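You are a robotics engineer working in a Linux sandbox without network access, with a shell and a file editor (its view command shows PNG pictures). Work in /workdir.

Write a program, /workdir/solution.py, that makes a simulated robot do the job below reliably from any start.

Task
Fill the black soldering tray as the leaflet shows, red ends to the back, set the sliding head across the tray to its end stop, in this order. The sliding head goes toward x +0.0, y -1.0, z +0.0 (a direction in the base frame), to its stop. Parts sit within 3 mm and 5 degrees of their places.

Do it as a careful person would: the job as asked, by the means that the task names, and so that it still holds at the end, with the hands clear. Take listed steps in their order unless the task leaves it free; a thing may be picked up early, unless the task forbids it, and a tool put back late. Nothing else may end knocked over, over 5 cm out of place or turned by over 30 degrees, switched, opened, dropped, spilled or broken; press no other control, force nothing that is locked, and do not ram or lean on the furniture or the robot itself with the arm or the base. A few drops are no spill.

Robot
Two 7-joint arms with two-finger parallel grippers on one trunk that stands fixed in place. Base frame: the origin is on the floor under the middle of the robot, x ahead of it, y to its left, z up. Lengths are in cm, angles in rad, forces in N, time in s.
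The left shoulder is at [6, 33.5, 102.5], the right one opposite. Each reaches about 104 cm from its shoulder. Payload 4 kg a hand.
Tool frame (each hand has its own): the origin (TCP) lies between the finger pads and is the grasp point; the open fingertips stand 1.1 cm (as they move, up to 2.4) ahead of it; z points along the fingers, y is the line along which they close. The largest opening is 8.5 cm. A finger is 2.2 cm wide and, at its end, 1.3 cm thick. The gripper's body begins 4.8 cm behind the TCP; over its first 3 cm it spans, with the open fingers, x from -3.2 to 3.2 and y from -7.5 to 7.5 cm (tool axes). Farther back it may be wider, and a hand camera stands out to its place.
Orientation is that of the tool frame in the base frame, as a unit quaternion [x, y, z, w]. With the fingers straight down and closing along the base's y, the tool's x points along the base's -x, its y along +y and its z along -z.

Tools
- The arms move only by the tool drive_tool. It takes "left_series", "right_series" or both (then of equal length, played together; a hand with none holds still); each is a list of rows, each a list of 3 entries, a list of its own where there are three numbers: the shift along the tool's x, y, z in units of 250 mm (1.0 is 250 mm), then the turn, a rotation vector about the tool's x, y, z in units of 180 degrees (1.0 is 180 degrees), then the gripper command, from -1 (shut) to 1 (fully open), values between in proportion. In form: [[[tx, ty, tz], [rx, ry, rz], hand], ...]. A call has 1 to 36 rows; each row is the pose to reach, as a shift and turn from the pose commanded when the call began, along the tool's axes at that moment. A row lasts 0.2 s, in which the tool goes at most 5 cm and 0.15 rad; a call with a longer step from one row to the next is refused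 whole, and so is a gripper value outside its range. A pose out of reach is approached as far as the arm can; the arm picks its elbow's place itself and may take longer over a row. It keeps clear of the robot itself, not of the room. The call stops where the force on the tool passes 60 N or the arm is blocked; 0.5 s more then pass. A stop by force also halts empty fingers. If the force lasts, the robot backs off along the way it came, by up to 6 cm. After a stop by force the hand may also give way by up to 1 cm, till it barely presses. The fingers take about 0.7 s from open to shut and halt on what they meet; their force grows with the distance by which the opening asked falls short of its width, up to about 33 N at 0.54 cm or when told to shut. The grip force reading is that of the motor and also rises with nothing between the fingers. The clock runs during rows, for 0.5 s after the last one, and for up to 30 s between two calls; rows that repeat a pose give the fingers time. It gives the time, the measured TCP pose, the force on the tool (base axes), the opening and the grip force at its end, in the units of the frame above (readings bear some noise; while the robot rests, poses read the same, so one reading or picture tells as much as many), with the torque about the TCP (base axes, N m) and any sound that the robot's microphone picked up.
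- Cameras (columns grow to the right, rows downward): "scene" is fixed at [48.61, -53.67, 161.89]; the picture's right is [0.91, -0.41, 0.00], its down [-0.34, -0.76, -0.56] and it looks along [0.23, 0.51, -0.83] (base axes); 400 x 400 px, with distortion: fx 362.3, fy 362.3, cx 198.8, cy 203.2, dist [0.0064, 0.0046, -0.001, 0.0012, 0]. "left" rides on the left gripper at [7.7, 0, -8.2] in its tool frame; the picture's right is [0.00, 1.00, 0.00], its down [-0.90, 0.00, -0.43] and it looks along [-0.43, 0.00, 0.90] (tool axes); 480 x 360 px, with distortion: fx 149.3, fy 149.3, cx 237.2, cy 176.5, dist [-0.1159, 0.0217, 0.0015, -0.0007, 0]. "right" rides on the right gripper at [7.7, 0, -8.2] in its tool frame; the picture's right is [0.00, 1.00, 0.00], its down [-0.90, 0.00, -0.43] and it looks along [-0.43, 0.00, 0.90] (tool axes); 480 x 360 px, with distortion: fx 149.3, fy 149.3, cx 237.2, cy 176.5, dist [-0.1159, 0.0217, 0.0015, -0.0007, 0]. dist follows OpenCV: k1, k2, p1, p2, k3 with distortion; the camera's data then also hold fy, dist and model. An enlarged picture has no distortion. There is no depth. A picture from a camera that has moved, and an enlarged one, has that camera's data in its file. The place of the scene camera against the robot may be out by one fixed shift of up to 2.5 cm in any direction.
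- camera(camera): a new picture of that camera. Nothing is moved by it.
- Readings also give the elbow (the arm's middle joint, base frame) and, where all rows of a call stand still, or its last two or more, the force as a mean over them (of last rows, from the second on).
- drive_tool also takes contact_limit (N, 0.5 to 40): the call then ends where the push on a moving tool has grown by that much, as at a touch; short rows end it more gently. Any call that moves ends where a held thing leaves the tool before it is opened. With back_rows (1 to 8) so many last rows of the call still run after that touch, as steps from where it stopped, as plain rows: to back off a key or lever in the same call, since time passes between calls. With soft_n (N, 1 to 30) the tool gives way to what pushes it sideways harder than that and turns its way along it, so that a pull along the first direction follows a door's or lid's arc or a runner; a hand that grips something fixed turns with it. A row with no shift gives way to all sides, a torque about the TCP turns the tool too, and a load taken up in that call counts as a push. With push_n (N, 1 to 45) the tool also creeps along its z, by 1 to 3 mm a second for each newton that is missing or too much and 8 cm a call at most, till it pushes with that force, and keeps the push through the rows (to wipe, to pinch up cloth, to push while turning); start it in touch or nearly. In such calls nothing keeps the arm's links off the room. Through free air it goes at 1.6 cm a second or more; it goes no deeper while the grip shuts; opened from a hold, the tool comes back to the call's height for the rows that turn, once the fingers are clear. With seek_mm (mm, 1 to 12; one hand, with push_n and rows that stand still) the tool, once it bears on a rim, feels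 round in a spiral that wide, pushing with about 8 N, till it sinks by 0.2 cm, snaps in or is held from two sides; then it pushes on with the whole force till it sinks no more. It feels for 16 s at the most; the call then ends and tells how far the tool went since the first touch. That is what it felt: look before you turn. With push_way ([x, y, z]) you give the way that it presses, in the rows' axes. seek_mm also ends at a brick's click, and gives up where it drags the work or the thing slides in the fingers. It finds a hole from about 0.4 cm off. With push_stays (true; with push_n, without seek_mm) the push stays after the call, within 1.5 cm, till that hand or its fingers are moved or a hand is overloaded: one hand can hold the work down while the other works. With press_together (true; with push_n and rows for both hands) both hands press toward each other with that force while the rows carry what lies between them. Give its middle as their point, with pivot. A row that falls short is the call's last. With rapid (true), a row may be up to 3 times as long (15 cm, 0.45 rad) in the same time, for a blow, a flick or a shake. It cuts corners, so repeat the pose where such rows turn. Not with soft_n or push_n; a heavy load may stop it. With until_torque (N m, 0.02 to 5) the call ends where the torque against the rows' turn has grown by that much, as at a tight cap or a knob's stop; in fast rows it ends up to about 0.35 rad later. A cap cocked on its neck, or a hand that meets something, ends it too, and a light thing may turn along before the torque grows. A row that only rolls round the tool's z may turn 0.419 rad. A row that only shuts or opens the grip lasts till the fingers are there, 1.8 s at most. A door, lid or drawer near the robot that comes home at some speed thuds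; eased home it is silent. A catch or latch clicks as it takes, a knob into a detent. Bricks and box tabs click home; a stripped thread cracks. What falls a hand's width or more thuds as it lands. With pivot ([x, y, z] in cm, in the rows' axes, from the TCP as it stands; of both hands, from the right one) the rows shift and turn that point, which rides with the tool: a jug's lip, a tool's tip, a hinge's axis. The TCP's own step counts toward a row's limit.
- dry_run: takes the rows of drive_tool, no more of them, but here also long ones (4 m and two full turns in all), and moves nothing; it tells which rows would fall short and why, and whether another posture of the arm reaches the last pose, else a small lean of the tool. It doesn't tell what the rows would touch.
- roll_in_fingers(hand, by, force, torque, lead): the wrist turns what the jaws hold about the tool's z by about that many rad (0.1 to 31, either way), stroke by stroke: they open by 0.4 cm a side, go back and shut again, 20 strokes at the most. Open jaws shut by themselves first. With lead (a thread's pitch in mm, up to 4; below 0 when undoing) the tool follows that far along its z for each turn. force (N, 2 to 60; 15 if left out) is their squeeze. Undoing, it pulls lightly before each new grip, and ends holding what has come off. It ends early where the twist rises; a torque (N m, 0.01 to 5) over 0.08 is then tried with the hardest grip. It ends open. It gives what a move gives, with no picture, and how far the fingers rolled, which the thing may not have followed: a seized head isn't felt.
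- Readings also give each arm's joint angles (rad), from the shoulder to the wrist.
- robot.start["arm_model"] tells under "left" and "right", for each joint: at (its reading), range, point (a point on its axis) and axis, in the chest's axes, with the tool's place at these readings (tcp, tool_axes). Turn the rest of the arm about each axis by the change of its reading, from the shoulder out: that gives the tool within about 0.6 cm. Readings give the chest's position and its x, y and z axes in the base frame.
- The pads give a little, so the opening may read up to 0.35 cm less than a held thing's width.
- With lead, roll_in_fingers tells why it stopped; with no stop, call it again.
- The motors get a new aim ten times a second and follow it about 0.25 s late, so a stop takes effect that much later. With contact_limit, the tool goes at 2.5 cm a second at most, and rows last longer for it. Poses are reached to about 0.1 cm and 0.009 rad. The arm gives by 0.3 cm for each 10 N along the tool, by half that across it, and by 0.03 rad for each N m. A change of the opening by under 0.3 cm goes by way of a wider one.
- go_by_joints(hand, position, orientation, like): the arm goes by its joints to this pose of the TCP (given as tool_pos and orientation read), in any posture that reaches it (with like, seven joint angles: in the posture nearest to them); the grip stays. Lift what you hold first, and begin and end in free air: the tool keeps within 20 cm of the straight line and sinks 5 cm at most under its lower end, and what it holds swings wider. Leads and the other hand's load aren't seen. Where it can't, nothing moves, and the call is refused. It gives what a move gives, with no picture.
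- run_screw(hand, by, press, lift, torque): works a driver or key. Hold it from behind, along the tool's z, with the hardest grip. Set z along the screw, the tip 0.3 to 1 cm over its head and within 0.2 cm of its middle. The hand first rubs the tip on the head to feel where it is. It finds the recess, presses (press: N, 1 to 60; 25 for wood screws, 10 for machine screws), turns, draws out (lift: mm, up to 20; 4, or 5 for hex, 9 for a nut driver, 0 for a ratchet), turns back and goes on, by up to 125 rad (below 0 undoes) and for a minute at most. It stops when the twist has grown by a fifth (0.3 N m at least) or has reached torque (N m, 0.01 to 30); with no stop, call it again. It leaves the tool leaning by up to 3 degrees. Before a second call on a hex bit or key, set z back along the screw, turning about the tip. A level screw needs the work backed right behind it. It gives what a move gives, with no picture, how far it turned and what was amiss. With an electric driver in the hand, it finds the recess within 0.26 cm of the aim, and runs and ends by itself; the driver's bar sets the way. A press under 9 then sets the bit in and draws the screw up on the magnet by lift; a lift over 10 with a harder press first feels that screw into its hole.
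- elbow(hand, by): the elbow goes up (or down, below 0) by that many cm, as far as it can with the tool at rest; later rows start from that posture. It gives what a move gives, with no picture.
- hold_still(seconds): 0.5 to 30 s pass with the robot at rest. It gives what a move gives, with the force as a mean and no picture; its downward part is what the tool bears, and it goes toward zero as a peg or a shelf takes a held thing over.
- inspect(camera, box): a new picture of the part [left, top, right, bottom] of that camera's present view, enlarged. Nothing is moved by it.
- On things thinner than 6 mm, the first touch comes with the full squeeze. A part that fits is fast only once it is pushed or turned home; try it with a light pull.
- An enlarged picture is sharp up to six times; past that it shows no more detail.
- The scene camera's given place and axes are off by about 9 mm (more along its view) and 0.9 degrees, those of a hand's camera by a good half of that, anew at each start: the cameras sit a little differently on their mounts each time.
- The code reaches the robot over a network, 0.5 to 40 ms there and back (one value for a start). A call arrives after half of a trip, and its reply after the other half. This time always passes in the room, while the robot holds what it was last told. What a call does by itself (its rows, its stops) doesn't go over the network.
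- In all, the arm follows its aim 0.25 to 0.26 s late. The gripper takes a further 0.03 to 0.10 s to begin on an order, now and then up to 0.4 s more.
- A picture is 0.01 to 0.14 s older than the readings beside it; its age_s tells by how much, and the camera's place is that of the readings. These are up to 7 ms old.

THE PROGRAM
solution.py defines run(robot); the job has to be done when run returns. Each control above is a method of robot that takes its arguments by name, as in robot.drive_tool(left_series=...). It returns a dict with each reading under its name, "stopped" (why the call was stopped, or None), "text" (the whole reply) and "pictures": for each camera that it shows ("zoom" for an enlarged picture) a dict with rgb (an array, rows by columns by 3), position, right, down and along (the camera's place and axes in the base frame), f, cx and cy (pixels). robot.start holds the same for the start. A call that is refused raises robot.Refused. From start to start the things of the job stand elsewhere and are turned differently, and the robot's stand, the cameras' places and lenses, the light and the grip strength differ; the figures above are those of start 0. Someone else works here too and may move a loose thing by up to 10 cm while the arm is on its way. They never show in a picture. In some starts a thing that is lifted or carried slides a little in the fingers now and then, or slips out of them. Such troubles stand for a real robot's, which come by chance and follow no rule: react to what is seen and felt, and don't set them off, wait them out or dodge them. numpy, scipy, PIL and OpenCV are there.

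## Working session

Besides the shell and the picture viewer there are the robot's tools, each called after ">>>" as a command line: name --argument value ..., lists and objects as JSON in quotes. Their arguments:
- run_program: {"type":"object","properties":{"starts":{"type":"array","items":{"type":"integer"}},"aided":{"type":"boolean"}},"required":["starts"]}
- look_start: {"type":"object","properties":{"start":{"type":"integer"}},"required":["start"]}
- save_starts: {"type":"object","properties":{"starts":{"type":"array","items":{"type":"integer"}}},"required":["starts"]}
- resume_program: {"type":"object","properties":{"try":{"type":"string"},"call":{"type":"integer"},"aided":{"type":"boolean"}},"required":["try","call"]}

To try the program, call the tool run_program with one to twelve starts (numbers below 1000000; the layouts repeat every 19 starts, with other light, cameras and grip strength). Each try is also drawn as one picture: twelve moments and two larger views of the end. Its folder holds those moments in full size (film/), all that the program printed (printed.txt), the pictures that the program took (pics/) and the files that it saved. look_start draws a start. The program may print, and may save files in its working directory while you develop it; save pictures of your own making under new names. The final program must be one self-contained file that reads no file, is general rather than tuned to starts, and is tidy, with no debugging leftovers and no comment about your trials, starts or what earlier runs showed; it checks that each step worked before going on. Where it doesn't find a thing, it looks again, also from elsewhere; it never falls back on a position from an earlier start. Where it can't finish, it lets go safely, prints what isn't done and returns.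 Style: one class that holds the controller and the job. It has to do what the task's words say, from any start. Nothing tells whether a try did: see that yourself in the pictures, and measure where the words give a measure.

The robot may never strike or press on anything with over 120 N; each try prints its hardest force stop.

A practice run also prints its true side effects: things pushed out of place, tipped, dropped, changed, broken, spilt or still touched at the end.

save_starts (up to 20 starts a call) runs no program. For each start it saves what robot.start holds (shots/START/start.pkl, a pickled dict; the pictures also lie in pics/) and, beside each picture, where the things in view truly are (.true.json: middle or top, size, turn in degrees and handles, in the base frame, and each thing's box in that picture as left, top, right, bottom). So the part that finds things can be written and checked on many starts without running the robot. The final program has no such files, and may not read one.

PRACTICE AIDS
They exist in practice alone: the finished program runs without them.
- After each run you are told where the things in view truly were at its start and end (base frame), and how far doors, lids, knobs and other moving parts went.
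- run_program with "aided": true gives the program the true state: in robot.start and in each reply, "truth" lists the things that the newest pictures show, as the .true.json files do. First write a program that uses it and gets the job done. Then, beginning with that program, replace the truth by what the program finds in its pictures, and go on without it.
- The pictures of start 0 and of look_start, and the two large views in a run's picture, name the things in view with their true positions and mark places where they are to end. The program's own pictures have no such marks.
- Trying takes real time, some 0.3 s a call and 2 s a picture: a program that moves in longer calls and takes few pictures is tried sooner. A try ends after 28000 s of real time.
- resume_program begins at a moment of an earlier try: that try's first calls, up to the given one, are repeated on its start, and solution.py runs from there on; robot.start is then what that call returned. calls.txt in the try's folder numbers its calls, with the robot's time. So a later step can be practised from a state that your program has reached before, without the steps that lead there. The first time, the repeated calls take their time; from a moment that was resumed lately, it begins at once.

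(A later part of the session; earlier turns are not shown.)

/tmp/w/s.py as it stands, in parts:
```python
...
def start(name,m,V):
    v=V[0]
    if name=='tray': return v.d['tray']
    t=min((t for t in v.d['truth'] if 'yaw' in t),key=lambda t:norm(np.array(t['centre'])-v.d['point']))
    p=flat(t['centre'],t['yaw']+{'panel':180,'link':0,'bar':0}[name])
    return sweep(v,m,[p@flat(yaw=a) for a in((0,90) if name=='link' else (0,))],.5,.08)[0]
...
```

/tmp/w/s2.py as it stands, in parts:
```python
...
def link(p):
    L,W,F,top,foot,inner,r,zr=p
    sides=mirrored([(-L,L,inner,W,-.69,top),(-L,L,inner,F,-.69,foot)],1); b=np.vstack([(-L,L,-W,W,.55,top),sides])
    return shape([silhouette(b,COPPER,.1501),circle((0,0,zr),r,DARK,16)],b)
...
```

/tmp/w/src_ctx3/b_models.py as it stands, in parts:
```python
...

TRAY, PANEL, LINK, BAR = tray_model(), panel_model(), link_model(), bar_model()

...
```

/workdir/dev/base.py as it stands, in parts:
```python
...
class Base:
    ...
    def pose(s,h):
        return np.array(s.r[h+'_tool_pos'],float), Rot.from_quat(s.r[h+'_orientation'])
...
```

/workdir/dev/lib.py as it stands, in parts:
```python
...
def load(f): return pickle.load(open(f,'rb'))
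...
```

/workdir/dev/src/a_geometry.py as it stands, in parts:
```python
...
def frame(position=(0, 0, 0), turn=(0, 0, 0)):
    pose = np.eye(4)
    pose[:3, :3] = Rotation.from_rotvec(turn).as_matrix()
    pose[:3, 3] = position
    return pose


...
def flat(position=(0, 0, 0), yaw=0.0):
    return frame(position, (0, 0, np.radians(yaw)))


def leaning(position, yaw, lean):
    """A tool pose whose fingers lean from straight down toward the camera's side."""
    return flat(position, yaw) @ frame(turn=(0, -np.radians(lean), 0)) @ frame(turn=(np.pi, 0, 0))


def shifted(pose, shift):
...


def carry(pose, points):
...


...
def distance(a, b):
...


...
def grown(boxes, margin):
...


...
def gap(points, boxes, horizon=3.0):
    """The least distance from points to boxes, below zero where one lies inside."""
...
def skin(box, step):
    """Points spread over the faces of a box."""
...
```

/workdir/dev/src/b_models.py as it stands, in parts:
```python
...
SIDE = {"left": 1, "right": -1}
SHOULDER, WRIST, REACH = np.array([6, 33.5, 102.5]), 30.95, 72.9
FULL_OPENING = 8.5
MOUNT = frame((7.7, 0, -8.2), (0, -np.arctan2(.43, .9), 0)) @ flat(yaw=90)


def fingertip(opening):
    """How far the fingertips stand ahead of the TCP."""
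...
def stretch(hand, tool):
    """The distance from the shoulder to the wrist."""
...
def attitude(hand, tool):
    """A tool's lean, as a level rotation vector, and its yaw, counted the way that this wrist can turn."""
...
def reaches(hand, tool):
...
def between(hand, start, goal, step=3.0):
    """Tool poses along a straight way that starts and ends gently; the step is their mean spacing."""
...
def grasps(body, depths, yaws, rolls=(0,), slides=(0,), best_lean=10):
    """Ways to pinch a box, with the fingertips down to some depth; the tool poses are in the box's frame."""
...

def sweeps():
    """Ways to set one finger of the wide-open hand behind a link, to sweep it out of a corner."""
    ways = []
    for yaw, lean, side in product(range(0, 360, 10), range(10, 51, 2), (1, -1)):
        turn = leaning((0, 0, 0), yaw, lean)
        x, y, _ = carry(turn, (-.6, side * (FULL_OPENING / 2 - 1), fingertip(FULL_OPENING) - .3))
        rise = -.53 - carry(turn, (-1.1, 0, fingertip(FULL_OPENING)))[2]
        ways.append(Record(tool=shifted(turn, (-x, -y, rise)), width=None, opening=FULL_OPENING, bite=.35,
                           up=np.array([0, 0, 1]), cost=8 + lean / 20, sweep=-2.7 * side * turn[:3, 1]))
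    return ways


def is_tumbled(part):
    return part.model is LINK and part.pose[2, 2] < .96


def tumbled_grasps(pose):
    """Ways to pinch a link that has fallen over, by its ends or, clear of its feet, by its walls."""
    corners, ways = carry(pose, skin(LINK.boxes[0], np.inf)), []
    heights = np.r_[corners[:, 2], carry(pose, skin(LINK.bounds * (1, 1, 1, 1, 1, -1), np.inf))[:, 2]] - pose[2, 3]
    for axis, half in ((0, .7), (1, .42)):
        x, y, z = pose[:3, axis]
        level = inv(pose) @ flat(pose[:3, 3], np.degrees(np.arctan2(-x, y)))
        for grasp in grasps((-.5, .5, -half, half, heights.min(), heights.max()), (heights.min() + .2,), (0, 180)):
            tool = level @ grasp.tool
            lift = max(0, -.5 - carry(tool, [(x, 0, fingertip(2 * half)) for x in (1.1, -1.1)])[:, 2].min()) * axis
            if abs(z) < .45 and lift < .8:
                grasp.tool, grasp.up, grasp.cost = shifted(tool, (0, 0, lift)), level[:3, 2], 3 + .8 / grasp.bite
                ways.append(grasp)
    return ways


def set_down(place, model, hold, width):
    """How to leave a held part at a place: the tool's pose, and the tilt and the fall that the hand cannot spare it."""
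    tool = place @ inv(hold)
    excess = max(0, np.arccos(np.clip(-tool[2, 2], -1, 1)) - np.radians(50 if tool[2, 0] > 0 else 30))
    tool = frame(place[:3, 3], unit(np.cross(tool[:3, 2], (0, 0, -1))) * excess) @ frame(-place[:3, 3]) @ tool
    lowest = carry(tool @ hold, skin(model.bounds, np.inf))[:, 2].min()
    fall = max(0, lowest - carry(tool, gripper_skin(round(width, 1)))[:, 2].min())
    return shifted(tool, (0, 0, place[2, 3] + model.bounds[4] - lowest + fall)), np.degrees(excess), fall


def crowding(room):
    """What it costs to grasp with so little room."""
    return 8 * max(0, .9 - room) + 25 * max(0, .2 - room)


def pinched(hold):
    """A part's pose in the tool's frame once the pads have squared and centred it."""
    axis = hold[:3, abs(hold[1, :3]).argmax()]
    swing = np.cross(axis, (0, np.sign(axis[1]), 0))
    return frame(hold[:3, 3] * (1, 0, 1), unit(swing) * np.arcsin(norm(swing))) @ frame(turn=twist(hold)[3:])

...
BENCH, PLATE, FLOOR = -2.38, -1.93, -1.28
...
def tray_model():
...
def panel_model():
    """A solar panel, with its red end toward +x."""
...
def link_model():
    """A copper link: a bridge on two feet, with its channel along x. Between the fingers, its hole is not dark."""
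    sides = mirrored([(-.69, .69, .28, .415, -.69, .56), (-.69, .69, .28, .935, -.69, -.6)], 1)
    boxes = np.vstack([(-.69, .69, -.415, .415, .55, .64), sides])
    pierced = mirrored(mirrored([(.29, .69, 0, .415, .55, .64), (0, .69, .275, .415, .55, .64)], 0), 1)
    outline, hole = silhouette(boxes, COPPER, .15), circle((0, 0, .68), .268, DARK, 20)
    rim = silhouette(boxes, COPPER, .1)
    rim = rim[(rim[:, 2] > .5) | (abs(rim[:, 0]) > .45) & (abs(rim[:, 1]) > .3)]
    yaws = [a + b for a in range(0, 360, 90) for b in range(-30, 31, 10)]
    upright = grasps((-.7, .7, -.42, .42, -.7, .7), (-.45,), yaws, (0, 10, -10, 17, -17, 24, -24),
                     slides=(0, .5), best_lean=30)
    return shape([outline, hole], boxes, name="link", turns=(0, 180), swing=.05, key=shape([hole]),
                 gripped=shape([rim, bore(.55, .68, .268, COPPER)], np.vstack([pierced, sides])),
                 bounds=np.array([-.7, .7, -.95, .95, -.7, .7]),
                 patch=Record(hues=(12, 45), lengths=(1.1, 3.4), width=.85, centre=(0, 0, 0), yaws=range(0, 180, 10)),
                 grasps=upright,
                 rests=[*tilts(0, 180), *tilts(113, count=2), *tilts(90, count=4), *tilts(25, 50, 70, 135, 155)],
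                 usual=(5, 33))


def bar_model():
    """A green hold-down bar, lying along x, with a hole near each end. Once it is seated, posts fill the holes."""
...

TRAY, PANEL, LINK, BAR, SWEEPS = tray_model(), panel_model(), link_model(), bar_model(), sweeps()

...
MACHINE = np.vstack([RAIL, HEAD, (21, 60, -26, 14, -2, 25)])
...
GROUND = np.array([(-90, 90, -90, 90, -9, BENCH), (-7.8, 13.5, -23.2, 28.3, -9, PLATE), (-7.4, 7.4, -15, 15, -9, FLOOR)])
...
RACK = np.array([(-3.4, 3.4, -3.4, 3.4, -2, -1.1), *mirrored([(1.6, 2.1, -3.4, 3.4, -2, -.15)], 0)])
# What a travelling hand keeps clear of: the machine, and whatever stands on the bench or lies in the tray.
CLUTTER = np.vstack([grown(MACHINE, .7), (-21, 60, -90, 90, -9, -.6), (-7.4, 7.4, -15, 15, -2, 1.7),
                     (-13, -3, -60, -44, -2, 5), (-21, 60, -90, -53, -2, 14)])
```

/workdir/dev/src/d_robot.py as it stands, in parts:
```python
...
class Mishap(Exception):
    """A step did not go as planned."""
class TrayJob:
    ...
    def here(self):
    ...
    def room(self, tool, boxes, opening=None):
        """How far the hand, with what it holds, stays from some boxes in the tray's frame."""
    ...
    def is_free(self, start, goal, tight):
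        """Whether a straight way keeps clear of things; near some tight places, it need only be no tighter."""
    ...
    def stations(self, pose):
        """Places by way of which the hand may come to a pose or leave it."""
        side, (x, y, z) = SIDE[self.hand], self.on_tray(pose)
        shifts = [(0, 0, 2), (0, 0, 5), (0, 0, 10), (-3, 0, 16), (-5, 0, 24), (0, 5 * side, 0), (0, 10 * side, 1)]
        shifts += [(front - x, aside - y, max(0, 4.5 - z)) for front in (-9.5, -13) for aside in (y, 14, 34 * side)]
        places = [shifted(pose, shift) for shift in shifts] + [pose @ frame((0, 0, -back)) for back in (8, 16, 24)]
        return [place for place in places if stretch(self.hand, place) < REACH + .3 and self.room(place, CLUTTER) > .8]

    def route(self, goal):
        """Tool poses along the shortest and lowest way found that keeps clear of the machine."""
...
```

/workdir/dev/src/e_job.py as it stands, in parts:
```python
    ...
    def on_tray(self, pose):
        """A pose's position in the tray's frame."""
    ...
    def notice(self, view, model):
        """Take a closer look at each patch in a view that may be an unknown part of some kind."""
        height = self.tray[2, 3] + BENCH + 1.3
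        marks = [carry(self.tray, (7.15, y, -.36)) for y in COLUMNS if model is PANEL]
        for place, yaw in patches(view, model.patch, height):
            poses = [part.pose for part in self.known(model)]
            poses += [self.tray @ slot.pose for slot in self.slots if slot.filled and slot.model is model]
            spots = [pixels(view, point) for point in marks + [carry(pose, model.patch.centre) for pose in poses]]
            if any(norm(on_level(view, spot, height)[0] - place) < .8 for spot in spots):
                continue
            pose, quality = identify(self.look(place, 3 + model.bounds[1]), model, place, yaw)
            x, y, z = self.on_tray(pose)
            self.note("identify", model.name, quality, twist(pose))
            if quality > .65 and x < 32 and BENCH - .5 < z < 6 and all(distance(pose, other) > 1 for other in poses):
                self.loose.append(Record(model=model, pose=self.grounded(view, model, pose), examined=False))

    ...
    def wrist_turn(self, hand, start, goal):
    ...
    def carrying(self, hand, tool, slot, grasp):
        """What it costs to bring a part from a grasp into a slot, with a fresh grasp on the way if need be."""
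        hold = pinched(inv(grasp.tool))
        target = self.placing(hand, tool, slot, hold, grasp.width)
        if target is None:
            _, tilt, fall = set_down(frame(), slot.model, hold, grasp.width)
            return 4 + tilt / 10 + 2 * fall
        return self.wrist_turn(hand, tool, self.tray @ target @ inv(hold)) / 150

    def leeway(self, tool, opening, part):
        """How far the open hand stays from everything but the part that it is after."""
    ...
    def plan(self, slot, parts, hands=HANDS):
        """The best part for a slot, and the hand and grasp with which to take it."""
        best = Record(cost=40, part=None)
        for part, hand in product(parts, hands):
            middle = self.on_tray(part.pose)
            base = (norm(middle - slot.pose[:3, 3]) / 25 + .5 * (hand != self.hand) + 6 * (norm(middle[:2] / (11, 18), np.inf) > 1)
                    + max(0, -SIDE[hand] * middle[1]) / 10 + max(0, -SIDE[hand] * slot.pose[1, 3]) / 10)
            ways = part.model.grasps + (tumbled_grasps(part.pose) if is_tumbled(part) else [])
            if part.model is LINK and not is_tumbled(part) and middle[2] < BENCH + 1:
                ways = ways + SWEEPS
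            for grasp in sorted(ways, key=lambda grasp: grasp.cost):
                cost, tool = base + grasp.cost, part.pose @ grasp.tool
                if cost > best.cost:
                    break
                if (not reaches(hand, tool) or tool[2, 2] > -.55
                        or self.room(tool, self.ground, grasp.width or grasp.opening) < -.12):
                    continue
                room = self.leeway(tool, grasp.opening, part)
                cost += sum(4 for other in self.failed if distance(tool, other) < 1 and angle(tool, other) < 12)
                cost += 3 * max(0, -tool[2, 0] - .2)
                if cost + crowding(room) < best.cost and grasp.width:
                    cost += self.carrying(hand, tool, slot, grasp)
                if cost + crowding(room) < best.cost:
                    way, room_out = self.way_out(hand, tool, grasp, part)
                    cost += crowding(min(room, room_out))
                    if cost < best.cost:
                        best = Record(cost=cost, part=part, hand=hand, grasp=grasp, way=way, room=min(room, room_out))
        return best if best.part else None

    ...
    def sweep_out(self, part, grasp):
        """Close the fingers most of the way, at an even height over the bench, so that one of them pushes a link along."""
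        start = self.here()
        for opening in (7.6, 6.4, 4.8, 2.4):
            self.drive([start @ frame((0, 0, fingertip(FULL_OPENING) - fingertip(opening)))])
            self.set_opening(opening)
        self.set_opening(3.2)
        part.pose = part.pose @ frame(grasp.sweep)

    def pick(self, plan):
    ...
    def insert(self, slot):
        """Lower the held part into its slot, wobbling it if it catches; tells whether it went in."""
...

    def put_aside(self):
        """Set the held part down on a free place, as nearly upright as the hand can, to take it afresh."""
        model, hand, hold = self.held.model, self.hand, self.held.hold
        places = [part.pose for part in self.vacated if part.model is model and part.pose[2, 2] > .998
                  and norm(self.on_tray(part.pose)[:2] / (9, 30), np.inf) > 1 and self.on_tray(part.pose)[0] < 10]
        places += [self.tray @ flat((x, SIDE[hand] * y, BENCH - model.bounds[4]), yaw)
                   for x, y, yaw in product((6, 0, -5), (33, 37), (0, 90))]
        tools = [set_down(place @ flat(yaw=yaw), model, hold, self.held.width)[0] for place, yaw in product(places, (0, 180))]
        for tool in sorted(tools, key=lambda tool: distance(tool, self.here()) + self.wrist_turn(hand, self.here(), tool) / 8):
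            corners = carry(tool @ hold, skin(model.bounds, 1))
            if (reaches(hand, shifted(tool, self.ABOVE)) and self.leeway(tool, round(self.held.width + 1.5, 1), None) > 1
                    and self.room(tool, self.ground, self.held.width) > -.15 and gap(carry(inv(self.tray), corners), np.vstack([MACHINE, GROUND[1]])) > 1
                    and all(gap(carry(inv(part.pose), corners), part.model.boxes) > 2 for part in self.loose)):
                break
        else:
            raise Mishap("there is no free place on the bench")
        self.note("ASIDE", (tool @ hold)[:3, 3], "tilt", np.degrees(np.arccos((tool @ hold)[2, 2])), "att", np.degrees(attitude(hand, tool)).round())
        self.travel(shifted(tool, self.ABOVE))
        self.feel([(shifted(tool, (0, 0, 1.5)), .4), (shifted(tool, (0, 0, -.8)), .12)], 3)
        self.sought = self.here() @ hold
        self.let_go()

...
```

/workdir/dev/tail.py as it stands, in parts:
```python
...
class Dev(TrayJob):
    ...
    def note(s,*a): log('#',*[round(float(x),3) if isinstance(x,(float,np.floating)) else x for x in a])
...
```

```bash
cd /workdir; cat > /tmp/w/e1.py <<'EOF'
import sys; sys.path.insert(0,'/tmp/w'); from ed import *
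between('b_models.py','def tumbled_grasps(pose):','def set_down(','''def tumbled_grasps(pose):
    """Ways to pinch a link that has fallen over, by its ends or, clear of its feet, by its walls."""
    corners, ways = np.vstack([skin(box, np.inf) for box in LINK.boxes]), []
    for axis, half in ((0, .7), (1, .42)):
        x, y, z = pose[:3, axis]
        if abs(z) > .45:
            continue
        level = inv(pose) @ flat(pose[:3, 3], np.degrees(np.arctan2(-x, y)))
        (_, _, low), (_, _, high) = np.percentile(carry(inv(level), corners), (0, 100), 0)
        yaws = [a + b for a in (0, 180) for b in (0, 12, -12, 24, -24)]
        for grasp in grasps((-.7, .7, -half, half, low, high), (low + .2,), yaws, (0, 10, -10, 17, -17, 24, -24), best_lean=0):
            tool = level @ grasp.tool
            lift = max(0, -.5 - carry(tool, [(x, 0, fingertip(2 * half)) for x in (1.1, -1.1)])[:, 2].min()) * axis
            if lift < .8:
                grasp.tool, grasp.up, grasp.cost = shifted(tool, (0, 0, lift)), level[:3, 2], 2 + grasp.cost
                ways.append(grasp)
    return ways


''')
EOF
python3 /tmp/w/e1.py
cat > /tmp/w/k9.py <<'EOF'
exec(open('/workdir/dev/lib.py').read())
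class R: pass
st=load('/workdir/shots/0/start.pkl'); r=R(); r.start=st
j=TrayJob(r); j.tray=flat((70.5,-2,76.38)); j.note=lambda *a:None
for s in j.slots[:8]: s.filled=True
corners=np.vstack([skin(b,np.inf) for b in LINK.boxes])
RESTS=dict(side=frame(turn=(np.radians(111.4),0,0)),end=frame(turn=(0,np.pi/2,0)),down=frame(turn=(np.pi,0,0)),up=frame())
rng=np.random.default_rng(int(sys.argv[1]))
def ground(x,y):
    if abs(x)<7.4 and abs(y)<15: return 0.0
    if -7.8<x<13.5 and -23.2<y<28.3: return PLATE
    return BENCH
cases=[(16.4,35.3,-6,'side')]
while len(cases)<int(sys.argv[2]):
    x,y=rng.uniform(-12,23),rng.uniform(-10,38)
    if x>7 and y<21: continue
    if x>13 and y<21: continue
    k=rng.choice(['side','side','end','down'])
    P=flat((x,y,ground(x,y)+.7))
    if gap(carry(P,corners),np.vstack([MACHINE,TRAY.boxes[-16:]]))<.5: continue
    cases.append((round(x,1),round(y,1),int(rng.uniform(0,360)),k))
for x,y,yw,k in cases:
    P=flat((x,y,0),yw)@RESTS[k]; P[2,3]=ground(x,y)-carry(P,corners)[:,2].min()
    p=Record(model=LINK,pose=j.tray@P,examined=True); j.loose=[p]; t=time.time()
    b=j.plan(j.slots[8],[p])
    if b is None: print((x,y,yw,str(k)),'NONE %.0f s'%(time.time()-t)); continue
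    tool=p.pose@b.grasp.tool
    _,tilt,fall=set_down(frame(),LINK,pinched(inv(b.grasp.tool)),b.grasp.width or 1)
    print((x,y,yw,str(k)),'cost %.1f room %.2f'%(b.cost,b.room),b.hand[0],b.grasp.width,b.grasp.opening,'bite %.1f'%b.grasp.bite,np.degrees(attitude(b.hand,tool)).round(),'roll',np.degrees(tool[2,1]).round(),'tilt %.0f fall %.1f'%(tilt,fall),'%.0f s'%(time.time()-t),flush=True)
EOF
export OMP_NUM_THREADS=1; (timeout 550 python3 /tmp/w/k9.py 1 22 > /tmp/w/o1.txt 2>&1 & timeout 550 python3 /tmp/w/k9.py 2 22 > /tmp/w/o2.txt 2>&1; wait); cat /tmp/w/o1.txt /tmp/w/o2.txt
```

```text
(16.4, 35.3, -6, 'side') cost 25.1 room 0.90 l 1.4 2.6 bite 0.6 [ -2. -17. -96.] roll -17.0 tilt 61 fall 0.0 5 s
(5.9, 35.6, 341, 'side') cost 20.9 room 0.90 l 1.4 2.6 bite 0.8 [  -5.    2. -109.] roll 0.0 tilt 66 fall 0.0 9 s
(-0.5, 27.8, 163, 'side') cost 19.6 room 0.90 l 1.4 2.6 bite 0.7 [-24.   7.  73.] roll 0.0 tilt 36 fall 0.1 12 s
(-7.3, 9.3, 73, 'side') cost 18.1 room 0.29 l 1.4 2.6 bite 0.8 [  1.   5. -17.] roll 0.0 tilt 56 fall 0.0 27 s
(-2.8, 26.0, 174, 'side') cost 22.5 room 0.86 l 1.4 3.0 bite 0.9 [-48. -15. -72.] roll 0.0 tilt 31 fall 0.3 16 s
(22.3, 36.2, 260, 'side') cost 20.4 room 0.90 l 1.4 2.6 bite 0.8 [ -8. -44. -10.] roll 0.0 tilt 36 fall 0.1 4 s
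(6.9, 3.3, 349, 'end') cost 19.5 room 0.21 l 0.84 2.0 bite 0.6 [ -3. -15. -11.] roll 0.0 tilt 55 fall 0.0 34 s
(6.5, 12.0, 22, 'end') cost 18.3 room 0.38 l 0.84 1.8 bite 0.6 [-9. -4. 22.] roll 10.0 tilt 40 fall 0.0 27 s
(10.4, 30.9, 93, 'side') cost 27.5 room 0.65 l 1.4 2.6 bite 0.7 [  2. -35.   3.] roll 0.0 tilt 96 fall 0.0 10 s
(5.9, 26.1, 53, 'end') cost 26.0 room 0.81 l 0.84 2.0 bite 0.3 [-23. -13.  51.] roll 23.0 tilt 30 fall 0.0 15 s
(16.7, 22.8, 68, 'down') NONE 7 s
(-9.1, 31.1, 310, 'down') cost 26.9 room 0.90 l 1.4 2.6 bite 0.6 [   6.   -8. -140.] roll 0.0 tilt 120 fall 0.0 15 s
(-2.4, -9.7, 259, 'down') cost 25.6 room 0.41 l 1.4 2.6 bite 0.6 [  -2.  -10. -191.] roll 0.0 tilt 120 fall 0.0 46 s
(-4.5, 20.7, 289, 'end') cost 24.3 room 0.72 l 0.84 2.3 bite 0.4 [ 19. -11. -93.] roll -10.0 tilt 22 fall 0.0 11 s
(4.9, 32.9, 212, 'down') cost 27.2 room 0.90 l 1.4 2.6 bite 0.7 [-42. -26. -58.] roll 0.0 tilt 100 fall 0.3 9 s
(-11.1, 22.3, 330, 'side') cost 19.3 room 0.90 l 1.4 2.6 bite 0.8 [  13.   -7. -120.] roll 0.0 tilt 46 fall 0.0 12 s
(16.9, 32.5, 88, 'side') cost 23.4 room 0.90 l 1.4 2.6 bite 0.7 [ -1. -20.  -2.] roll 0.0 tilt 81 fall 0.0 5 s
(1.1, 5.2, 248, 'end') cost 16.2 room 0.28 l 0.84 2.0 bite 0.6 [   5.   -2. -112.] roll 0.0 tilt 35 fall 0.0 35 s
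(-5.7, 9.0, 94, 'end') cost 15.5 room 0.37 l 0.84 2.0 bite 0.6 [-5. -0. 94.] roll 0.0 tilt 35 fall 0.0 31 s
(2.7, -4.9, 227, 'side') cost 18.1 room 0.40 l 1.4 2.6 bite 0.8 [-31. -33. -43.] roll 0.0 tilt 36 fall 0.1 37 s
(1.3, 24.8, 155, 'end') cost 37.9 room -0.05 l 0.84 2.4 bite 0.4 [-30. -43. -57.] roll -17.0 tilt 6 fall 0.0 6 s
(-3.0, -6.5, 92, 'end') cost 17.0 room 0.29 l 0.84 2.0 bite 0.6 [-10.  -0.  92.] roll 0.0 tilt 30 fall 0.0 34 s
(16.4, 35.3, -6, 'side') cost 25.1 room 0.90 l 1.4 2.6 bite 0.6 [ -2. -17. -96.] roll -17.0 tilt 61 fall 0.0 5 s
(-2.8, 4.3, 33, 'side') cost 17.8 room 0.31 l 1.4 2.6 bite 0.8 [  4.   3. -57.] roll 0.0 tilt 56 fall 0.0 35 s
(-5.4, -7.4, 236, 'end') cost 17.5 room 0.40 l 0.84 2.3 bite 0.6 [  10.  -11. -136.] roll 0.0 tilt 25 fall 0.0 28 s
(3.1, 22.1, 152, 'side') NONE 23 s
(10.2, 36.4, 140, 'down') cost 27.1 room 0.90 l 1.4 2.6 bite 0.6 [   8.   -6. -130.] roll 0.0 tilt 120 fall 0.0 9 s
(-5.4, 6.6, 183, 'end') cost 15.1 room 0.40 l 0.84 2.0 bite 0.6 [   1.  -15. -177.] roll 0.0 tilt 25 fall 0.0 25 s
(19.2, 27.2, 332, 'down') cost 28.4 room 0.90 l 0.84 2.0 bite 0.5 [-12. -22. -28.] roll 0.0 tilt 125 fall 0.0 7 s
(4.5, 23.3, 38, 'side') NONE 7 s
(11.8, 30.8, 231, 'down') cost 29.1 room 0.66 l 1.4 2.6 bite 0.7 [-31. -39. -39.] roll 0.0 tilt 100 fall 0.3 7 s
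(4.0, 33.1, 300, 'end') cost 20.6 room 0.90 l 0.84 2.5 bite 0.7 [ -0.   0. -36.] roll 0.0 tilt 40 fall 0.0 4 s
(1.5, 36.7, 275, 'down') cost 27.0 room 0.90 l 1.4 2.6 bite 0.6 [   1.  -10. -175.] roll 0.0 tilt 120 fall 0.0 9 s
(2.3, -0.6, 61, 'end') cost 18.3 room 0.34 r 0.84 2.0 bite 0.6 [ 4. -2. 61.] roll 0.0 tilt 45 fall 0.0 28 s
(-5.7, 19.0, 7, 'side') cost 19.2 room 0.90 l 1.4 2.6 bite 0.7 [ 20.   2. -83.] roll 0.0 tilt 41 fall 0.0 16 s
(20.8, 26.0, 222, 'side') cost 20.1 room 0.90 l 1.4 2.6 bite 0.8 [-33. -30. -48.] roll 0.0 tilt 36 fall 0.1 3 s
(5.7, 36.3, 81, 'end') cost 18.0 room 0.90 l 0.84 2.0 bite 0.6 [-15.   2.  81.] roll 0.0 tilt 25 fall 0.0 4 s
(-10.5, 4.2, 282, 'side') cost 13.1 room 0.90 l 1.4 2.6 bite 0.8 [   3.  -15. -168.] roll 0.0 tilt 46 fall 0.0 21 s
(-11.6, 4.2, 3, 'down') cost 26.4 room 0.90 l 1.4 2.6 bite 0.6 [ 10.   1. -87.] roll 0.0 tilt 120 fall 0.0 38 s
(-10.0, 37.1, 114, 'side') cost 19.8 room 0.90 l 1.4 2.6 bite 0.8 [-6. 14. 24.] roll 0.0 tilt 46 fall 0.0 5 s
(-10.3, 8.7, 131, 'side') cost 15.0 room 0.86 l 1.4 2.9 bite 0.8 [-0.  0. 29.] roll 0.0 tilt 61 fall 0.0 24 s
(-4.7, 11.1, 108, 'side') cost 16.7 room 0.41 l 1.4 2.6 bite 0.8 [-5. 14. 18.] roll 0.0 tilt 46 fall 0.0 36 s
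(19.8, 36.2, 75, 'side') cost 24.3 room 0.90 l 1.4 2.6 bite 0.7 [ -6. -24. -15.] roll 0.0 tilt 86 fall 0.0 3 s
(7.7, 27.0, 23, 'side') NONE 6 s
```

```bash
cd /workdir; cat > /tmp/w/e2.py <<'EOF'
import sys; sys.path.insert(0,'/tmp/w'); from ed import *
between('b_models.py','def sweeps():','def set_down(','''def is_tumbled(part):
    return part.model is LINK and part.pose[2, 2] < .96


def footing(pose, yaw=0.0):
    """A level frame under a link, given in the link's own frame, and how high the link stands above it."""
    heights = carry(pose, np.vstack([skin(box, np.inf) for box in LINK.boxes]))[:, 2]
    return inv(pose) @ flat((*pose[:2, 3], heights.min()), yaw), np.ptp(heights)


def sweeps(link):
    """Ways to set one finger of the wide-open hand behind a link, to sweep it out of a corner."""
    level, ways = footing(link.pose)[0], []
    for yaw, lean, side in product(range(0, 360, 10), range(10, 51, 2), (1, -1)):
        turn = leaning((0, 0, 0), yaw, lean)
        x, y, _ = carry(turn, (-.6, side * (FULL_OPENING / 2 - 1 - .3 * is_tumbled(link)), fingertip(FULL_OPENING) - .3))
        tool = level @ shifted(turn, (-x, -y, .17 - carry(turn, (-1.1, 0, fingertip(FULL_OPENING)))[2]))
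        ways.append(Record(tool=tool, width=None, opening=FULL_OPENING, bite=.35, up=level[:3, 2],
                           cost=8 + lean / 20 + 22 * is_tumbled(link), sweep=-2.7 * side * tool[:3, 1]))
    return ways


def tumbled_grasps(link):
    """Ways to pinch a link that has fallen over, by its ends or, clear of its feet, by its walls."""
    yaws, ways = [a + b for a in (0, 180) for b in (0, 12, -12, 24, -24)], []
    for axis, half in ((0, .7), (1, .42)):
        x, y, z = link.pose[:3, axis]
        if abs(z) > .45:
            continue
        level, height = footing(link.pose, np.degrees(np.arctan2(-x, y)))
        for grasp in grasps((-.7, .7, -half, half, 0, height), (.2,), yaws, ROLLS, best_lean=0):
            tool = level @ grasp.tool
            lift = max(0, -.5 - carry(tool, [(x, 0, fingertip(2 * half)) for x in (1.1, -1.1)])[:, 2].min()) * axis
            if lift < .8:
                grasp.tool, grasp.up, grasp.cost = shifted(tool, (0, 0, lift)), level[:3, 2], 2 + grasp.cost
                ways.append(grasp)
    return ways


def ways_to_take(part):
    """The grasps that may suit a part as it lies, the best first."""
    ways = part.model.grasps + (sweeps(part) if part.model is LINK else []) + (tumbled_grasps(part) if is_tumbled(part) else [])
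    return sorted(ways, key=lambda grasp: grasp.cost)


''')
sub('b_models.py','FULL_OPENING = 8.5\n','FULL_OPENING = 8.5\nROLLS = (0, 10, -10, 17, -17, 24, -24)\n')
sub('b_models.py','''(-.45,), yaws, (0, 10, -10, 17, -17, 24, -24),
                     slides=(0, .5), best_lean=30)''','''(-.45,), yaws, ROLLS, slides=(0, .5), best_lean=30)''')
sub('b_models.py','TRAY, PANEL, LINK, BAR, SWEEPS = tray_model(), panel_model(), link_model(), bar_model(), sweeps()','TRAY, PANEL, LINK, BAR = tray_model(), panel_model(), link_model(), bar_model()')
between('e_job.py','''        best = Record(cost=40, part=None)
''','''                cost, tool = base''','''        best = Record(cost=50, part=None)
        for (part, ways), hand in product([(part, ways_to_take(part)) for part in parts], hands):
            middle = self.on_tray(part.pose)
            base = (norm(middle - slot.pose[:3, 3]) / 25 + .5 * (hand != self.hand) + 6 * (norm(middle[:2] / (11, 18), np.inf) > 1)
                    + max(0, -SIDE[hand] * middle[1]) / 10 + max(0, -SIDE[hand] * slot.pose[1, 3]) / 10)
            for grasp in ways:
''')
sub('e_job.py','return 4 + tilt / 10 + 2 * fall','return 4 + tilt / 10 + 4 * (tilt > 42) + 2 * fall')
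sub('e_job.py','        part.pose = part.pose @ frame(grasp.sweep)\n','        part.pose, part.examined = part.pose @ frame(grasp.sweep), False\n')
sub('e_job.py','if quality > .65 and x < 32 and BENCH','if quality > .65 and x < 32 and abs(y) < 52 and BENCH')
between('e_job.py','    def put_aside(self):','        self.note("ASIDE"','''    def suits_for_leaving(self, tool):
        """Whether the held part can be left at a tool pose, and taken well from there even if it falls over."""
        pose = tool @ self.held.hold
        corners, top = carry(pose, skin(self.held.model.bounds, 1)), pose[:3, 2]
        tools = [tool] + [leaning(pose[:3, 3] + (0, 0, 2), np.degrees(np.arctan2(-top[1], -top[0])), 45)] * (top[2] < .75)
        return (all(reaches(self.hand, shifted(tool, self.ABOVE)) for tool in tools)
                and all(self.leeway(tool, round(self.held.width + 1.5, 1), None) > 1 for tool in tools)
                and self.room(tool, self.ground, self.held.width) > -.15
                and gap(carry(inv(self.tray), corners), np.vstack([MACHINE, self.ground[1:]])) > 1
                and all(gap(carry(inv(part.pose), corners), part.model.boxes) > 2 for part in self.loose))

    def put_aside(self):
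        """Set the held part down on a free place, as nearly upright as the hand can, to take it afresh."""
        model, hand, hold = self.held.model, self.hand, self.held.hold
        places = [part.pose @ flat(yaw=yaw) for part in self.vacated for yaw in (0, 180)
                  if part.model is model is not LINK and part.pose[2, 2] > .998 and self.on_tray(part.pose)[0] < 10]
        places += [self.tray @ flat((x, SIDE[hand] * y, BENCH - model.bounds[4]), yaw)
                   for x, y, yaw in product((5, -2, -9), (34, 38), range(0, 360, 30))]
        tools = [set_down(place, model, hold, self.held.width)[0] for place in places]
        tools.sort(key=lambda tool: distance(tool, self.here()) + self.wrist_turn(hand, self.here(), tool) / 8)
        tool = next(filter(self.suits_for_leaving, tools), None)
        if tool is None:
            raise Mishap("there is no free place on the bench")
''')
EOF
python3 /tmp/w/e2.py; grep -n "vacated" dev/src/*.py
export OMP_NUM_THREADS=1; (timeout 550 python3 /tmp/w/k9.py 1 12 > /tmp/w/o1.txt 2>&1 & timeout 550 python3 /tmp/w/k8.py > /tmp/w/o2.txt 2>&1; wait); cat /tmp/w/o1.txt /tmp/w/o2.txt
```

```text
dev/src/d_robot.py:25:        self.loose, self.vacated, self.failed = [], [], []
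dev/src/e_job.py:169:            self.vacated.append(part)
dev/src/e_job.py:307:        places = [part.pose @ flat(yaw=yaw) for part in self.vacated for yaw in (0, 180)
(16.4, 35.3, -6, 'side') cost 29.1 room 0.90 l 1.4 2.6 bite 0.6 [ -2. -17. -96.] roll -17.0 tilt 61 fall 0.0 5 s
(5.9, 35.6, 341, 'side') cost 24.9 room 0.90 l 1.4 2.6 bite 0.8 [  -5.    2. -109.] roll 0.0 tilt 66 fall 0.0 11 s
(-0.5, 27.8, 163, 'side') cost 19.6 room 0.90 l 1.4 2.6 bite 0.7 [-24.   7.  73.] roll 0.0 tilt 36 fall 0.1 11 s
(-7.3, 9.3, 73, 'side') cost 22.1 room 0.29 l 1.4 2.6 bite 0.8 [  1.   5. -17.] roll 0.0 tilt 56 fall 0.0 29 s
(-2.8, 26.0, 174, 'side') cost 22.5 room 0.86 l 1.4 3.0 bite 0.9 [-48. -15. -72.] roll 0.0 tilt 31 fall 0.3 18 s
(22.3, 36.2, 260, 'side') cost 20.4 room 0.90 l 1.4 2.6 bite 0.8 [ -8. -44. -10.] roll 0.0 tilt 36 fall 0.1 4 s
(6.9, 3.3, 349, 'end') cost 23.5 room 0.21 l 0.84 2.0 bite 0.6 [ -3. -15. -11.] roll 0.0 tilt 55 fall 0.0 39 s
(6.5, 12.0, 22, 'end') cost 18.3 room 0.38 l 0.84 1.8 bite 0.6 [-9. -4. 22.] roll 10.0 tilt 40 fall 0.0 31 s
(10.4, 30.9, 93, 'side') cost 31.5 room 0.65 l 1.4 2.6 bite 0.7 [  2. -35.   3.] roll 0.0 tilt 96 fall 0.0 10 s
(5.9, 26.1, 53, 'end') cost 26.0 room 0.81 l 0.84 2.0 bite 0.3 [-23. -13.  51.] roll 23.0 tilt 30 fall 0.0 16 s
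(16.7, 22.8, 68, 'down') NONE 12 s
(-9.1, 31.1, 310, 'down') cost 30.9 room 0.90 l 1.4 2.6 bite 0.6 [   6.   -8. -140.] roll 0.0 tilt 120 fall 0.0 15 s
2170
(18.7, 21.7, 36) cost 24.9 room 0.11 None 8.5 [-21. -25. -40.] [0.  0.  4.2] roll 0.0 there is no clear way for the hand 23.4 s 1.5 s
(20, 23.5, -34) cost 16.5 room 0.90 None 8.5 [-15. -26. -30.] [-0.2  1.2  4. ] roll 0.0 29 5.5 s 1.0 s
(20, 23.5, 56) cost 15.8 room 0.90 1.4 2.4 [-34. -26. -28.] [0.  0.  4.2] roll 17.0 27 4.5 s 0.7 s
(20.6, 24.4, -34) cost 14.2 room 0.84 0.84 2.3 [-24. -25. -44.] [0.  0.  4.2] roll 0.0 25 2.4 s 1.1 s
(18.8, 25.2, -11) cost 16.2 room 0.90 None 8.5 [ -4. -24. -10.] [0.  0.  4.2] roll 0.0 34 6.4 s 2.0 s
(22.5, 21.5, -8) cost 16.9 room 0.90 None 8.5 [-19. -33. -30.] [0.  0.  4.2] roll 0.0 28 7.0 s 1.3 s
(16.8, 26.5, -13) cost 19.2 room 0.23 0.84 1.8 [-14. -17. -11.] [-1.1  2.3  3.3] roll 10.0 31 18.1 s 1.2 s
(23.3, 26.6, 18) cost 15.6 room 0.90 1.4 2.6 [-20. -28. -67.] [-1.9  1.4  3.5] roll -17.0 22 4.4 s 1.6 s
(18.7, 26.4, 36) cost 16.1 room 0.90 None 8.5 [ -0. -22.  -0.] [0.  0.  4.2] roll 0.0 36 8.6 s 2.3 s
(22.4, 24.7, -21) cost 13.8 room 0.90 0.84 2.3 [-18. -30. -31.] [0.  0.  4.2] roll 0.0 27 2.1 s 1.1 s
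(16.1, 26.9, 1) cost 20.6 room 0.38 0.84 1.9 [-16. -16.   3.] [-1.1  1.2  3.9] roll 17.0 34 23.2 s 1.2 s
(20, 25.1, -10) cost 15.8 room 0.87 0.84 2.6 [-19. -23. -40.] [0.1 1.5 3.9] roll 0.0 26 5.1 s 1.6 s
(17.8, 29.8, -17) cost 9.6 room 0.90 0.84 2.0 [ -6. -19. -17.] [0.  0.  4.2] roll 0.0 32 0.9 s 1.7 s
(15.9, 30.9, 23) cost 12.8 room 0.90 0.84 1.8 [ -3. -18.  24.] [0.  0.  4.2] roll 10.0 40 3.9 s 2.2 s
(14.1, 31.6, 16) cost 12.7 room 0.75 0.84 2.0 [  4. -14.  16.] [0.  0.  4.2] roll 0.0 39 4.4 s 2.4 s
```

```bash
cd /workdir; grep -E "PLAN|MISHAP|FILL" runs/028_start0/log.txt | cut -c1-170; cat > /tmp/w/k10.py <<'EOF'
exec(open('/workdir/dev/lib.py').read())
class R: pass
st=load('/workdir/shots/0/start.pkl'); r=R(); r.start=st
j=TrayJob(r); j.tray=flat((70.5,-2,76.38)); j.note=lambda *a:None
x,y,yw=18.7,21.7,36
p=Record(model=LINK,pose=j.tray@flat((x,y,BENCH+.7),yw),examined=False); j.loose=[p]; t=time.time()
b=j.plan(j.slots[8],[p])
tool=p.pose@b.grasp.tool
j.hand=b.hand; j.asked['left']=b.grasp.opening; j.state=dict(st,left_gripper_width=b.grasp.opening); j.tool['left']=j.tray@leaning((0,9,8),-90,30)
g=shifted(tool,b.way)
print(j.on_tray(g),j.room(g,CLUTTER),stretch('left',g))
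tight=[(e,j.room(e,CLUTTER)) for e in (j.here(),g)]
for s in j.stations(g): print(j.on_tray(s),round(j.room(s,CLUTTER),2),round(stretch('left',s),1),j.is_free(s,g,tight))
EOF
python3 /tmp/w/k10.py
python3 - <<'EOF'
import json,glob
for k in range(19):
    f=glob.glob(f'/workdir/shots/{k}/**/*scene*.true.json',recursive=True)
    if not f: continue
    d=json.load(open(f[0])); d=d if isinstance(d,list) else d.get('things',d)
    if k==0: print([t['name'] for t in d])
    print(k,[(t['name'][:8],t.get('centre') or t.get('top'),t.get('size')) for t in d if 'rack' in t['name'] or 'brush' in t['name']])
EOF
```

```text
# FILL 8 link call 25 t 71.6
# PLAN left link [75.633 29.481 74.672] cost 9.457 room 0.9 att [ -5. -19. -14.] 0.84 2.0 [0.  0.  4.2]
# FILL 9 link call 46 t 109.5
# PLAN left link [65.289 32.34  74.606] cost 9.247 room 0.9 att [-12. -27. -24.] 0.84 2.0 [0.  0.  4.2]
# FILL 10 link call 58 t 142.6
# PLAN left link [69.276 30.043 74.613] cost 9.917 room 0.9 att [  5. -30.   9.] 0.84 2.0 [0.  0.  4.2]
# MISHAP a part slipped out of the fingers
# PLAN left link [62.232 29.841 74.776] cost 18.743 room 0.9 att [   2.  -15. -171.] 0.84 2.0 [-0.  -0.   4.2]
# PLAN left link [65.367 31.397 74.595] cost 9.336 room 0.9 att [-30.   1. -92.] 0.84 2.0 [0.  0.  4.2]
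# FILL 11 link call 98 t 282.0
# PLAN left link [89.162 19.731 74.692] cost 22.269 room 0.351 att [-17. -25. -34.] None 8.5 [-0.076  1.278  4.   ]
# PLAN left link [90.843 21.886 74.639] cost 16.414 room 0.642 att [-32. -24. -54.] 1.4 2.6 [0.  0.  4.2]
# PLAN left link [91.069 21.943 74.69 ] cost 15.288 room 0.89 att [-25. -25. -45.] 1.4 2.7 [-0.02   1.868  3.761]
# PLAN left link [76.548 30.746 74.635] cost 10.773 room 0.9 att [  0. -30.   1.] 0.84 2.0 [0.  0.  4.2]
[20.847 24.141  3.53 ] 0.17978452574522533 72.8797957007099
[17.847 24.141 19.53 ] 3.0 72.5 False
[-9.5   24.141  4.5  ] 2.86 42.7 False
[-9.5 14.   4.5] 2.65 44.1 False
[-9.5 34.   4.5] 3.0 43.6 False
[-13.     24.141   4.5  ] 3.0 39.2 False
[-13.   14.    4.5] 3.0 40.7 False
[-13.   34.    4.5] 3.0 40.2 False
[14.352 29.591 17.099] 1.29 68.6 False
[11.105 32.316 23.883] 3.0 67.9 False
['red-ended solar panel', 'red-ended solar panel', 'red-ended solar panel', 'red-ended solar panel', 'red-ended solar panel', 'red-ended solar panel', 'red-ended solar panel', 'red-ended solar panel', 'copper link', 'copper link', 'copper link', 'hold-down bar', 'hold-down bar', 'sliding head']
0 []
1 []
2 []
3 []
4 []
5 []
6 []
7 []
8 []
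9 []
10 []
11 []
12 []
13 []
14 []
15 []
16 []
17 []
18 []
```

```bash
cd /workdir; cat > /tmp/w/e3.py <<'EOF'
import sys; sys.path.insert(0,'/tmp/w'); from ed import *
sub('d_robot.py','(-5, 0, 24), (0, 5 * side, 0), (0, 10 * side, 1)]','(-5, 0, 24)]\n        shifts += [(0, 4 * side, 0), (-.7, 4 * side, 1), (-1.5, 9 * side, 1)]')
sub('e_job.py','np.vstack([MACHINE, self.ground[1:]])) > 1','np.vstack([MACHINE, NEIGHBOURS, GROUND[1]])) > 1')
between('b_models.py','# What a travelling hand keeps clear of',None,'''# What stands at the sides of the bench, and all that a travelling hand keeps clear of.
NEIGHBOURS = np.array([(-13, -3, -60, -44, -2, 5), (-21, 60, -90, -53, -2, 14), (-21, 60, 49, 90, -2, -.6)])
CLUTTER = np.vstack([grown(MACHINE, .7), NEIGHBOURS, (-21, 60, -90, 90, -9, -.6), (-7.4, 7.4, -15, 15, -2, 1.7)])
''')
EOF
python3 /tmp/w/e3.py; python3 /tmp/w/k10.py
python3 - <<'EOF'
import json,glob
import numpy as np
for k in range(19):
    f=glob.glob(f'/workdir/shots/{k}/**/*.true.json',recursive=True)
    P=[]
    for g in f:
        d=json.load(open(g)); d=d if isinstance(d,list) else d.get('things',d)
        P+=[t['centre'] for t in d if 'panel' in t['name']]
    P=np.array(P); print(k,P.min(0),P.max(0))
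EOF
```

```text
[20.847 24.141  3.53 ] 0.17978452574522533 72.8797957007099
[17.847 24.141 19.53 ] 3.0 72.5 False
[19.347 33.141  4.53 ] 1.63 71.9 False
[-9.5   24.141  4.5  ] 2.86 42.7 False
[-9.5 14.   4.5] 2.65 44.1 False
[-9.5 34.   4.5] 3.0 43.6 False
[-13.     24.141   4.5  ] 3.0 39.2 False
[-13.   14.    4.5] 3.0 40.7 False
[-13.   34.    4.5] 3.0 40.2 False
[14.352 29.591 17.099] 1.29 68.6 False
[11.105 32.316 23.883] 3.0 67.9 False
0 [ 55.1 -23.8  75.5] [57.4 23.  75.5]
1 [ 57.  -17.9  74.7] [57.5 29.  75.5]
2 [ 55.  -16.8  74.7] [57.7 30.  75.5]
3 [ 54.2 -18.5  74.7] [55.9 28.4 75.5]
4 [ 54.5 -19.9  74.7] [56.  27.  75.5]
5 [ 54.5 -20.9  74.7] [55.7 26.  75.5]
6 [ 54.5 -23.   74.7] [55.1 23.9 75.5]
7 [ 57.  -17.9  74.7] [57.4 29.  75.5]
8 [ 55.4 -20.   74.7] [57.6 26.8 75.5]
9 [ 54.5 -15.9  74.7] [56.8 30.9 75.5]
10 [ 57.1 -13.1  74.7] [57.7 33.8 75.5]
11 [ 56.6 -15.4  75.5] [57.  31.5 75.5]
12 [ 53.7 -20.6  75.5] [55.8 26.2 75.5]
13 [ 56.2 -23.3  74.7] [56.3 23.6 75.5]
14 [ 55.  -13.4  75.5] [57.  33.5 75.5]
15 [ 53.5 -18.7  74.7] [54.1 28.2 75.5]
16 [ 53.6 -23.   74.7] [53.8 23.9 75.5]
17 [ 56.3 -21.6  74.7] [56.6 25.3 75.5]
18 [ 54.5 -14.2  74.7] [55.6 32.7 75.5]
```

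```bash
cd /workdir; cat >> /tmp/w/k10.py <<'EOF'
s=shifted(g,(-1.5,9,1))
for pose in between('left',s,g,1.5): print(j.on_tray(pose),j.room(pose,CLUTTER),j.room(pose,MACHINE),stretch('left',pose))
for s in [shifted(g,x) for x in ((0,4,0),(-.7,4,1),(0,0,2),(0,0,5),(0,0,10))]+[g@frame((0,0,-8))]: print(j.on_tray(s),j.room(s,CLUTTER),j.room(s,MACHINE),stretch('left',s))
EOF
python3 /tmp/w/k10.py | tail -14
python3 - <<'EOF'
import json,glob
for g in glob.glob(f'/workdir/shots/1/**/*.true.json',recursive=True):
    d=json.load(open(g)); d=d if isinstance(d,list) else d.get('things',d)
    print(g,[(t['name'],t['centre']) for t in d if 'panel' in t['name'] and t['centre'][2]<75])
EOF
```

```text
[11.105 32.316 23.883] 3.0 67.9 False
[19.43  32.642  4.475] 1.2214589775105213 2.216565003493202 71.92638070410698
[19.645 31.357  4.332] 0.7755189806854377 1.5398237870902531 72.00440346241338
[19.938 29.599  4.136] 0.19095052418879632 1.2074851039960766 72.14953144193717
[20.257 27.683  3.924] -0.31499706350322043 0.38500293649677886 72.35791480602184
[20.55  25.925  3.728] -0.021994148051327045 0.6780058519486722 72.59492329166626
[20.764 24.639  3.585] 0.21091408508747103 1.189540600632795 72.79573210066852
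[20.847 24.141  3.53 ] 0.1797845257397353 1.1597382053491305 72.87979570073213
[20.847 28.141  3.53 ] 0.27538194524029436 0.9821151225651352 72.944703243149
[20.147 28.141  4.53 ] -0.4246180547597085 0.2983544714508533 72.3037832372814
[20.847 24.141  5.53 ] 0.34596863026587243 1.2169709166049825 73.00748468720393
[20.847 24.141  8.53 ] 0.47143167640249545 1.4963165295811263 73.30098988973458
[20.847 24.141 13.53 ] 2.528231330475537 3.0 74.05812322934418
[17.6   26.866 10.314] -1.4875965324626677 -0.7875965324626684 70.34132001367989
/workdir/shots/1/pics/000_scene.true.json [('long panel board', [57.3, 5.6, 74.7])]
/workdir/shots/1/pics/000_right.true.json [('long panel board', [57.3, 5.6, 74.7])]
/workdir/shots/1/pics/000_left.true.json [('long panel board', [57.3, 5.6, 74.7])]
```

```bash
cd /workdir; cat > /tmp/w/k11.py <<'EOF'
exec(open('/workdir/dev/lib.py').read())
class R: pass
st=load('/workdir/shots/0/start.pkl'); r=R(); r.start=st
j=TrayJob(r); j.tray=flat((70.5,-2,76.38)); j.note=lambda *a:None
rng=np.random.default_rng(int(sys.argv[1]))
base=[(18.7,21.7,36),(20,23.5,-34),(18.8,25.2,-11),(22.5,21.5,-8),(16.8,26.5,-13),(18.7,26.4,36),(16.1,26.9,1)]
for n in range(14):
    x,y,yw=base[0] if n<5 else base[n%len(base)]
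    x+=rng.normal()*.15; y+=rng.normal()*.15; yw+=rng.normal()*2
    p=Record(model=LINK,pose=j.tray@flat((x,y,BENCH+.7),yw),examined=False); j.loose=[p]; j.failed=[]; out=[]
    for k in range(5):
        b=j.plan(j.slots[8],[p])
        if b is None: out.append('NONE'); break
        tool=p.pose@b.grasp.tool
        j.hand=b.hand; j.asked['left']=b.grasp.opening; j.state=dict(st,left_gripper_width=b.grasp.opening); j.tool['left']=j.tray@leaning((0,9,8),-90,30)
        j.failed.append(tool)
        try: j.route(shifted(tool,b.way)); out.append('ok %.1f %.2f %s'%(b.cost,b.room,b.grasp.width)); break
        except Mishap as e: out.append('x %.1f'%b.cost)
    print(np.round((x,y,yw),1),out,flush=True)
EOF
export OMP_NUM_THREADS=1; (timeout 400 python3 /tmp/w/k11.py 1 > /tmp/w/o1.txt 2>&1 & timeout 400 python3 /tmp/w/k11.py 2 > /tmp/w/o2.txt 2>&1; wait); cat /tmp/w/o1.txt /tmp/w/o2.txt
```

```text
[18.8 21.8 36.7] ['ok 23.8 0.14 None']
[18.5 21.8 36.9] ['ok 29.5 -0.03 None']
[18.6 21.8 36.7] ['ok 26.4 0.07 None']
[18.7 21.7 37.1] ['x 25.0', 'x 29.0', 'ok 31.4 -0.07 1.4']
[18.6 21.7 35. ] ['x 25.1', 'x 29.1', 'ok 31.4 -0.07 1.4']
[18.8 26.4 35.4] ['ok 16.1 0.90 None']
[16.  26.9  1. ] ['ok 21.5 0.26 0.84']
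[18.7 21.9 38. ] ['ok 24.5 0.13 None']
[ 19.6  23.2 -34.3] ['ok 16.5 0.90 None']
[ 18.7  25.2 -10.6] ['ok 16.2 0.90 None']
[22.8 21.3 -8.8] ['ok 16.9 0.90 None']
[ 17.1  26.6 -11.7] ['ok 17.5 0.44 0.84']
[18.6 26.2 36.3] ['ok 16.1 0.90 None']
[16.1 26.7 -0.4] ['ok 21.5 0.26 0.84']
[18.7 21.6 35.2] ['x 25.5', 'x 29.5', 'ok 31.5 -0.07 1.4']
[18.3 22.  38.3] ['x 26.7', 'x 30.7', 'ok 31.6 -0.07 1.4']
[18.7 21.8 36.6] ['ok 25.5 0.10 None']
[18.6 21.8 35.4] ['ok 25.8 0.08 None']
[18.7 21.6 36.9] ['x 22.1', 'x 26.1', 'x 30.1', 'ok 31.4 -0.07 1.4']
[18.7 26.5 34.8] ['ok 16.1 0.90 None']
[16.1 26.8  2.7] ['ok 21.5 0.61 0.84']
[18.7 21.7 36.8] ['x 25.6', 'x 29.6', 'ok 31.4 -0.07 1.4']
[ 19.8  23.6 -29.9] ['ok 16.5 0.90 None']
[ 18.6  24.9 -14. ] ['ok 16.2 0.90 None']
[22.6 21.5 -5.8] ['ok 16.9 0.90 None']
[ 16.9  26.5 -12.4] ['ok 18.7 0.29 0.84']
[18.7 26.5 33.7] ['ok 16.1 0.90 None']
```

```bash
cd /workdir; cat > /tmp/w/k12.py <<'EOF'
exec(open('/workdir/dev/lib.py').read())
class R: pass
st=load('/workdir/shots/0/start.pkl'); r=R(); r.start=st
j=TrayJob(r); j.tray=flat((70.5,-2,76.38)); j.note=lambda *a:None
from collections import Counter
C=Counter()
for x,y,yw in [(18.7,21.7,36),(18.6,21.7,35),(18.3,22,38.3),(18.7,21.6,36.9)]:
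    p=Record(model=LINK,pose=j.tray@flat((x,y,BENCH+.7),yw),examined=False); j.loose=[p]; t=time.time()
    b=j.plan(j.slots[8],[p])
    tool=p.pose@b.grasp.tool
    j.hand=b.hand; j.asked['left']=b.grasp.opening; j.state=dict(st,left_gripper_width=b.grasp.opening); j.tool['left']=j.tray@leaning((0,9,8),-90,30)
    g=shifted(tool,b.way)
    print(j.on_tray(g),j.room(g,CLUTTER),stretch('left',g),np.degrees(attitude('left',g)))
    tight=[(e,j.room(e,CLUTTER)) for e in (j.here(),g)]
    for sh in product((-2,-1,0,.5,1),(0,3,6,10,14),(-1,0,3,6,10,14)):
        s=shifted(g,sh)
        if stretch('left',s)<REACH+.3 and j.room(s,CLUTTER)>.8 and j.is_free(s,g,tight): C[sh]+=1
print(C.most_common(30))
EOF
python3 /tmp/w/k12.py
```

```text
[20.847 24.141  3.53 ] 0.17978452574522533 72.8797957007099 [-20.569 -24.513 -40.   ]
[20.747 24.141  3.53 ] 0.17933544995404205 72.77992814873542 [-20.569 -24.513 -40.   ]
[20.022 25.82   3.361] -0.012577538490546658 72.12337748276934 [-14.    -24.249 -30.   ]
[20.847 24.041  3.53 ] 0.08034541496952816 72.88098513076554 [-20.569 -24.513 -40.   ]
[((-1, 10, 6), 1), ((-1, 14, 0), 1), ((-1, 14, 3), 1), ((0, 6, 3), 1), ((0, 6, 6), 1), ((0, 10, -1), 1), ((0, 10, 0), 1), ((0, 10, 3), 1), ((0, 10, 6), 1), ((0, 14, 0), 1), ((0.5, 3, 3), 1), ((0.5, 6, 3), 1), ((0.5, 10, -1), 1), ((0.5, 10, 0), 1), ((1, 3, -1), 1), ((1, 3, 0), 1), ((1, 6, -1), 1), ((1, 6, 0), 1)]
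```

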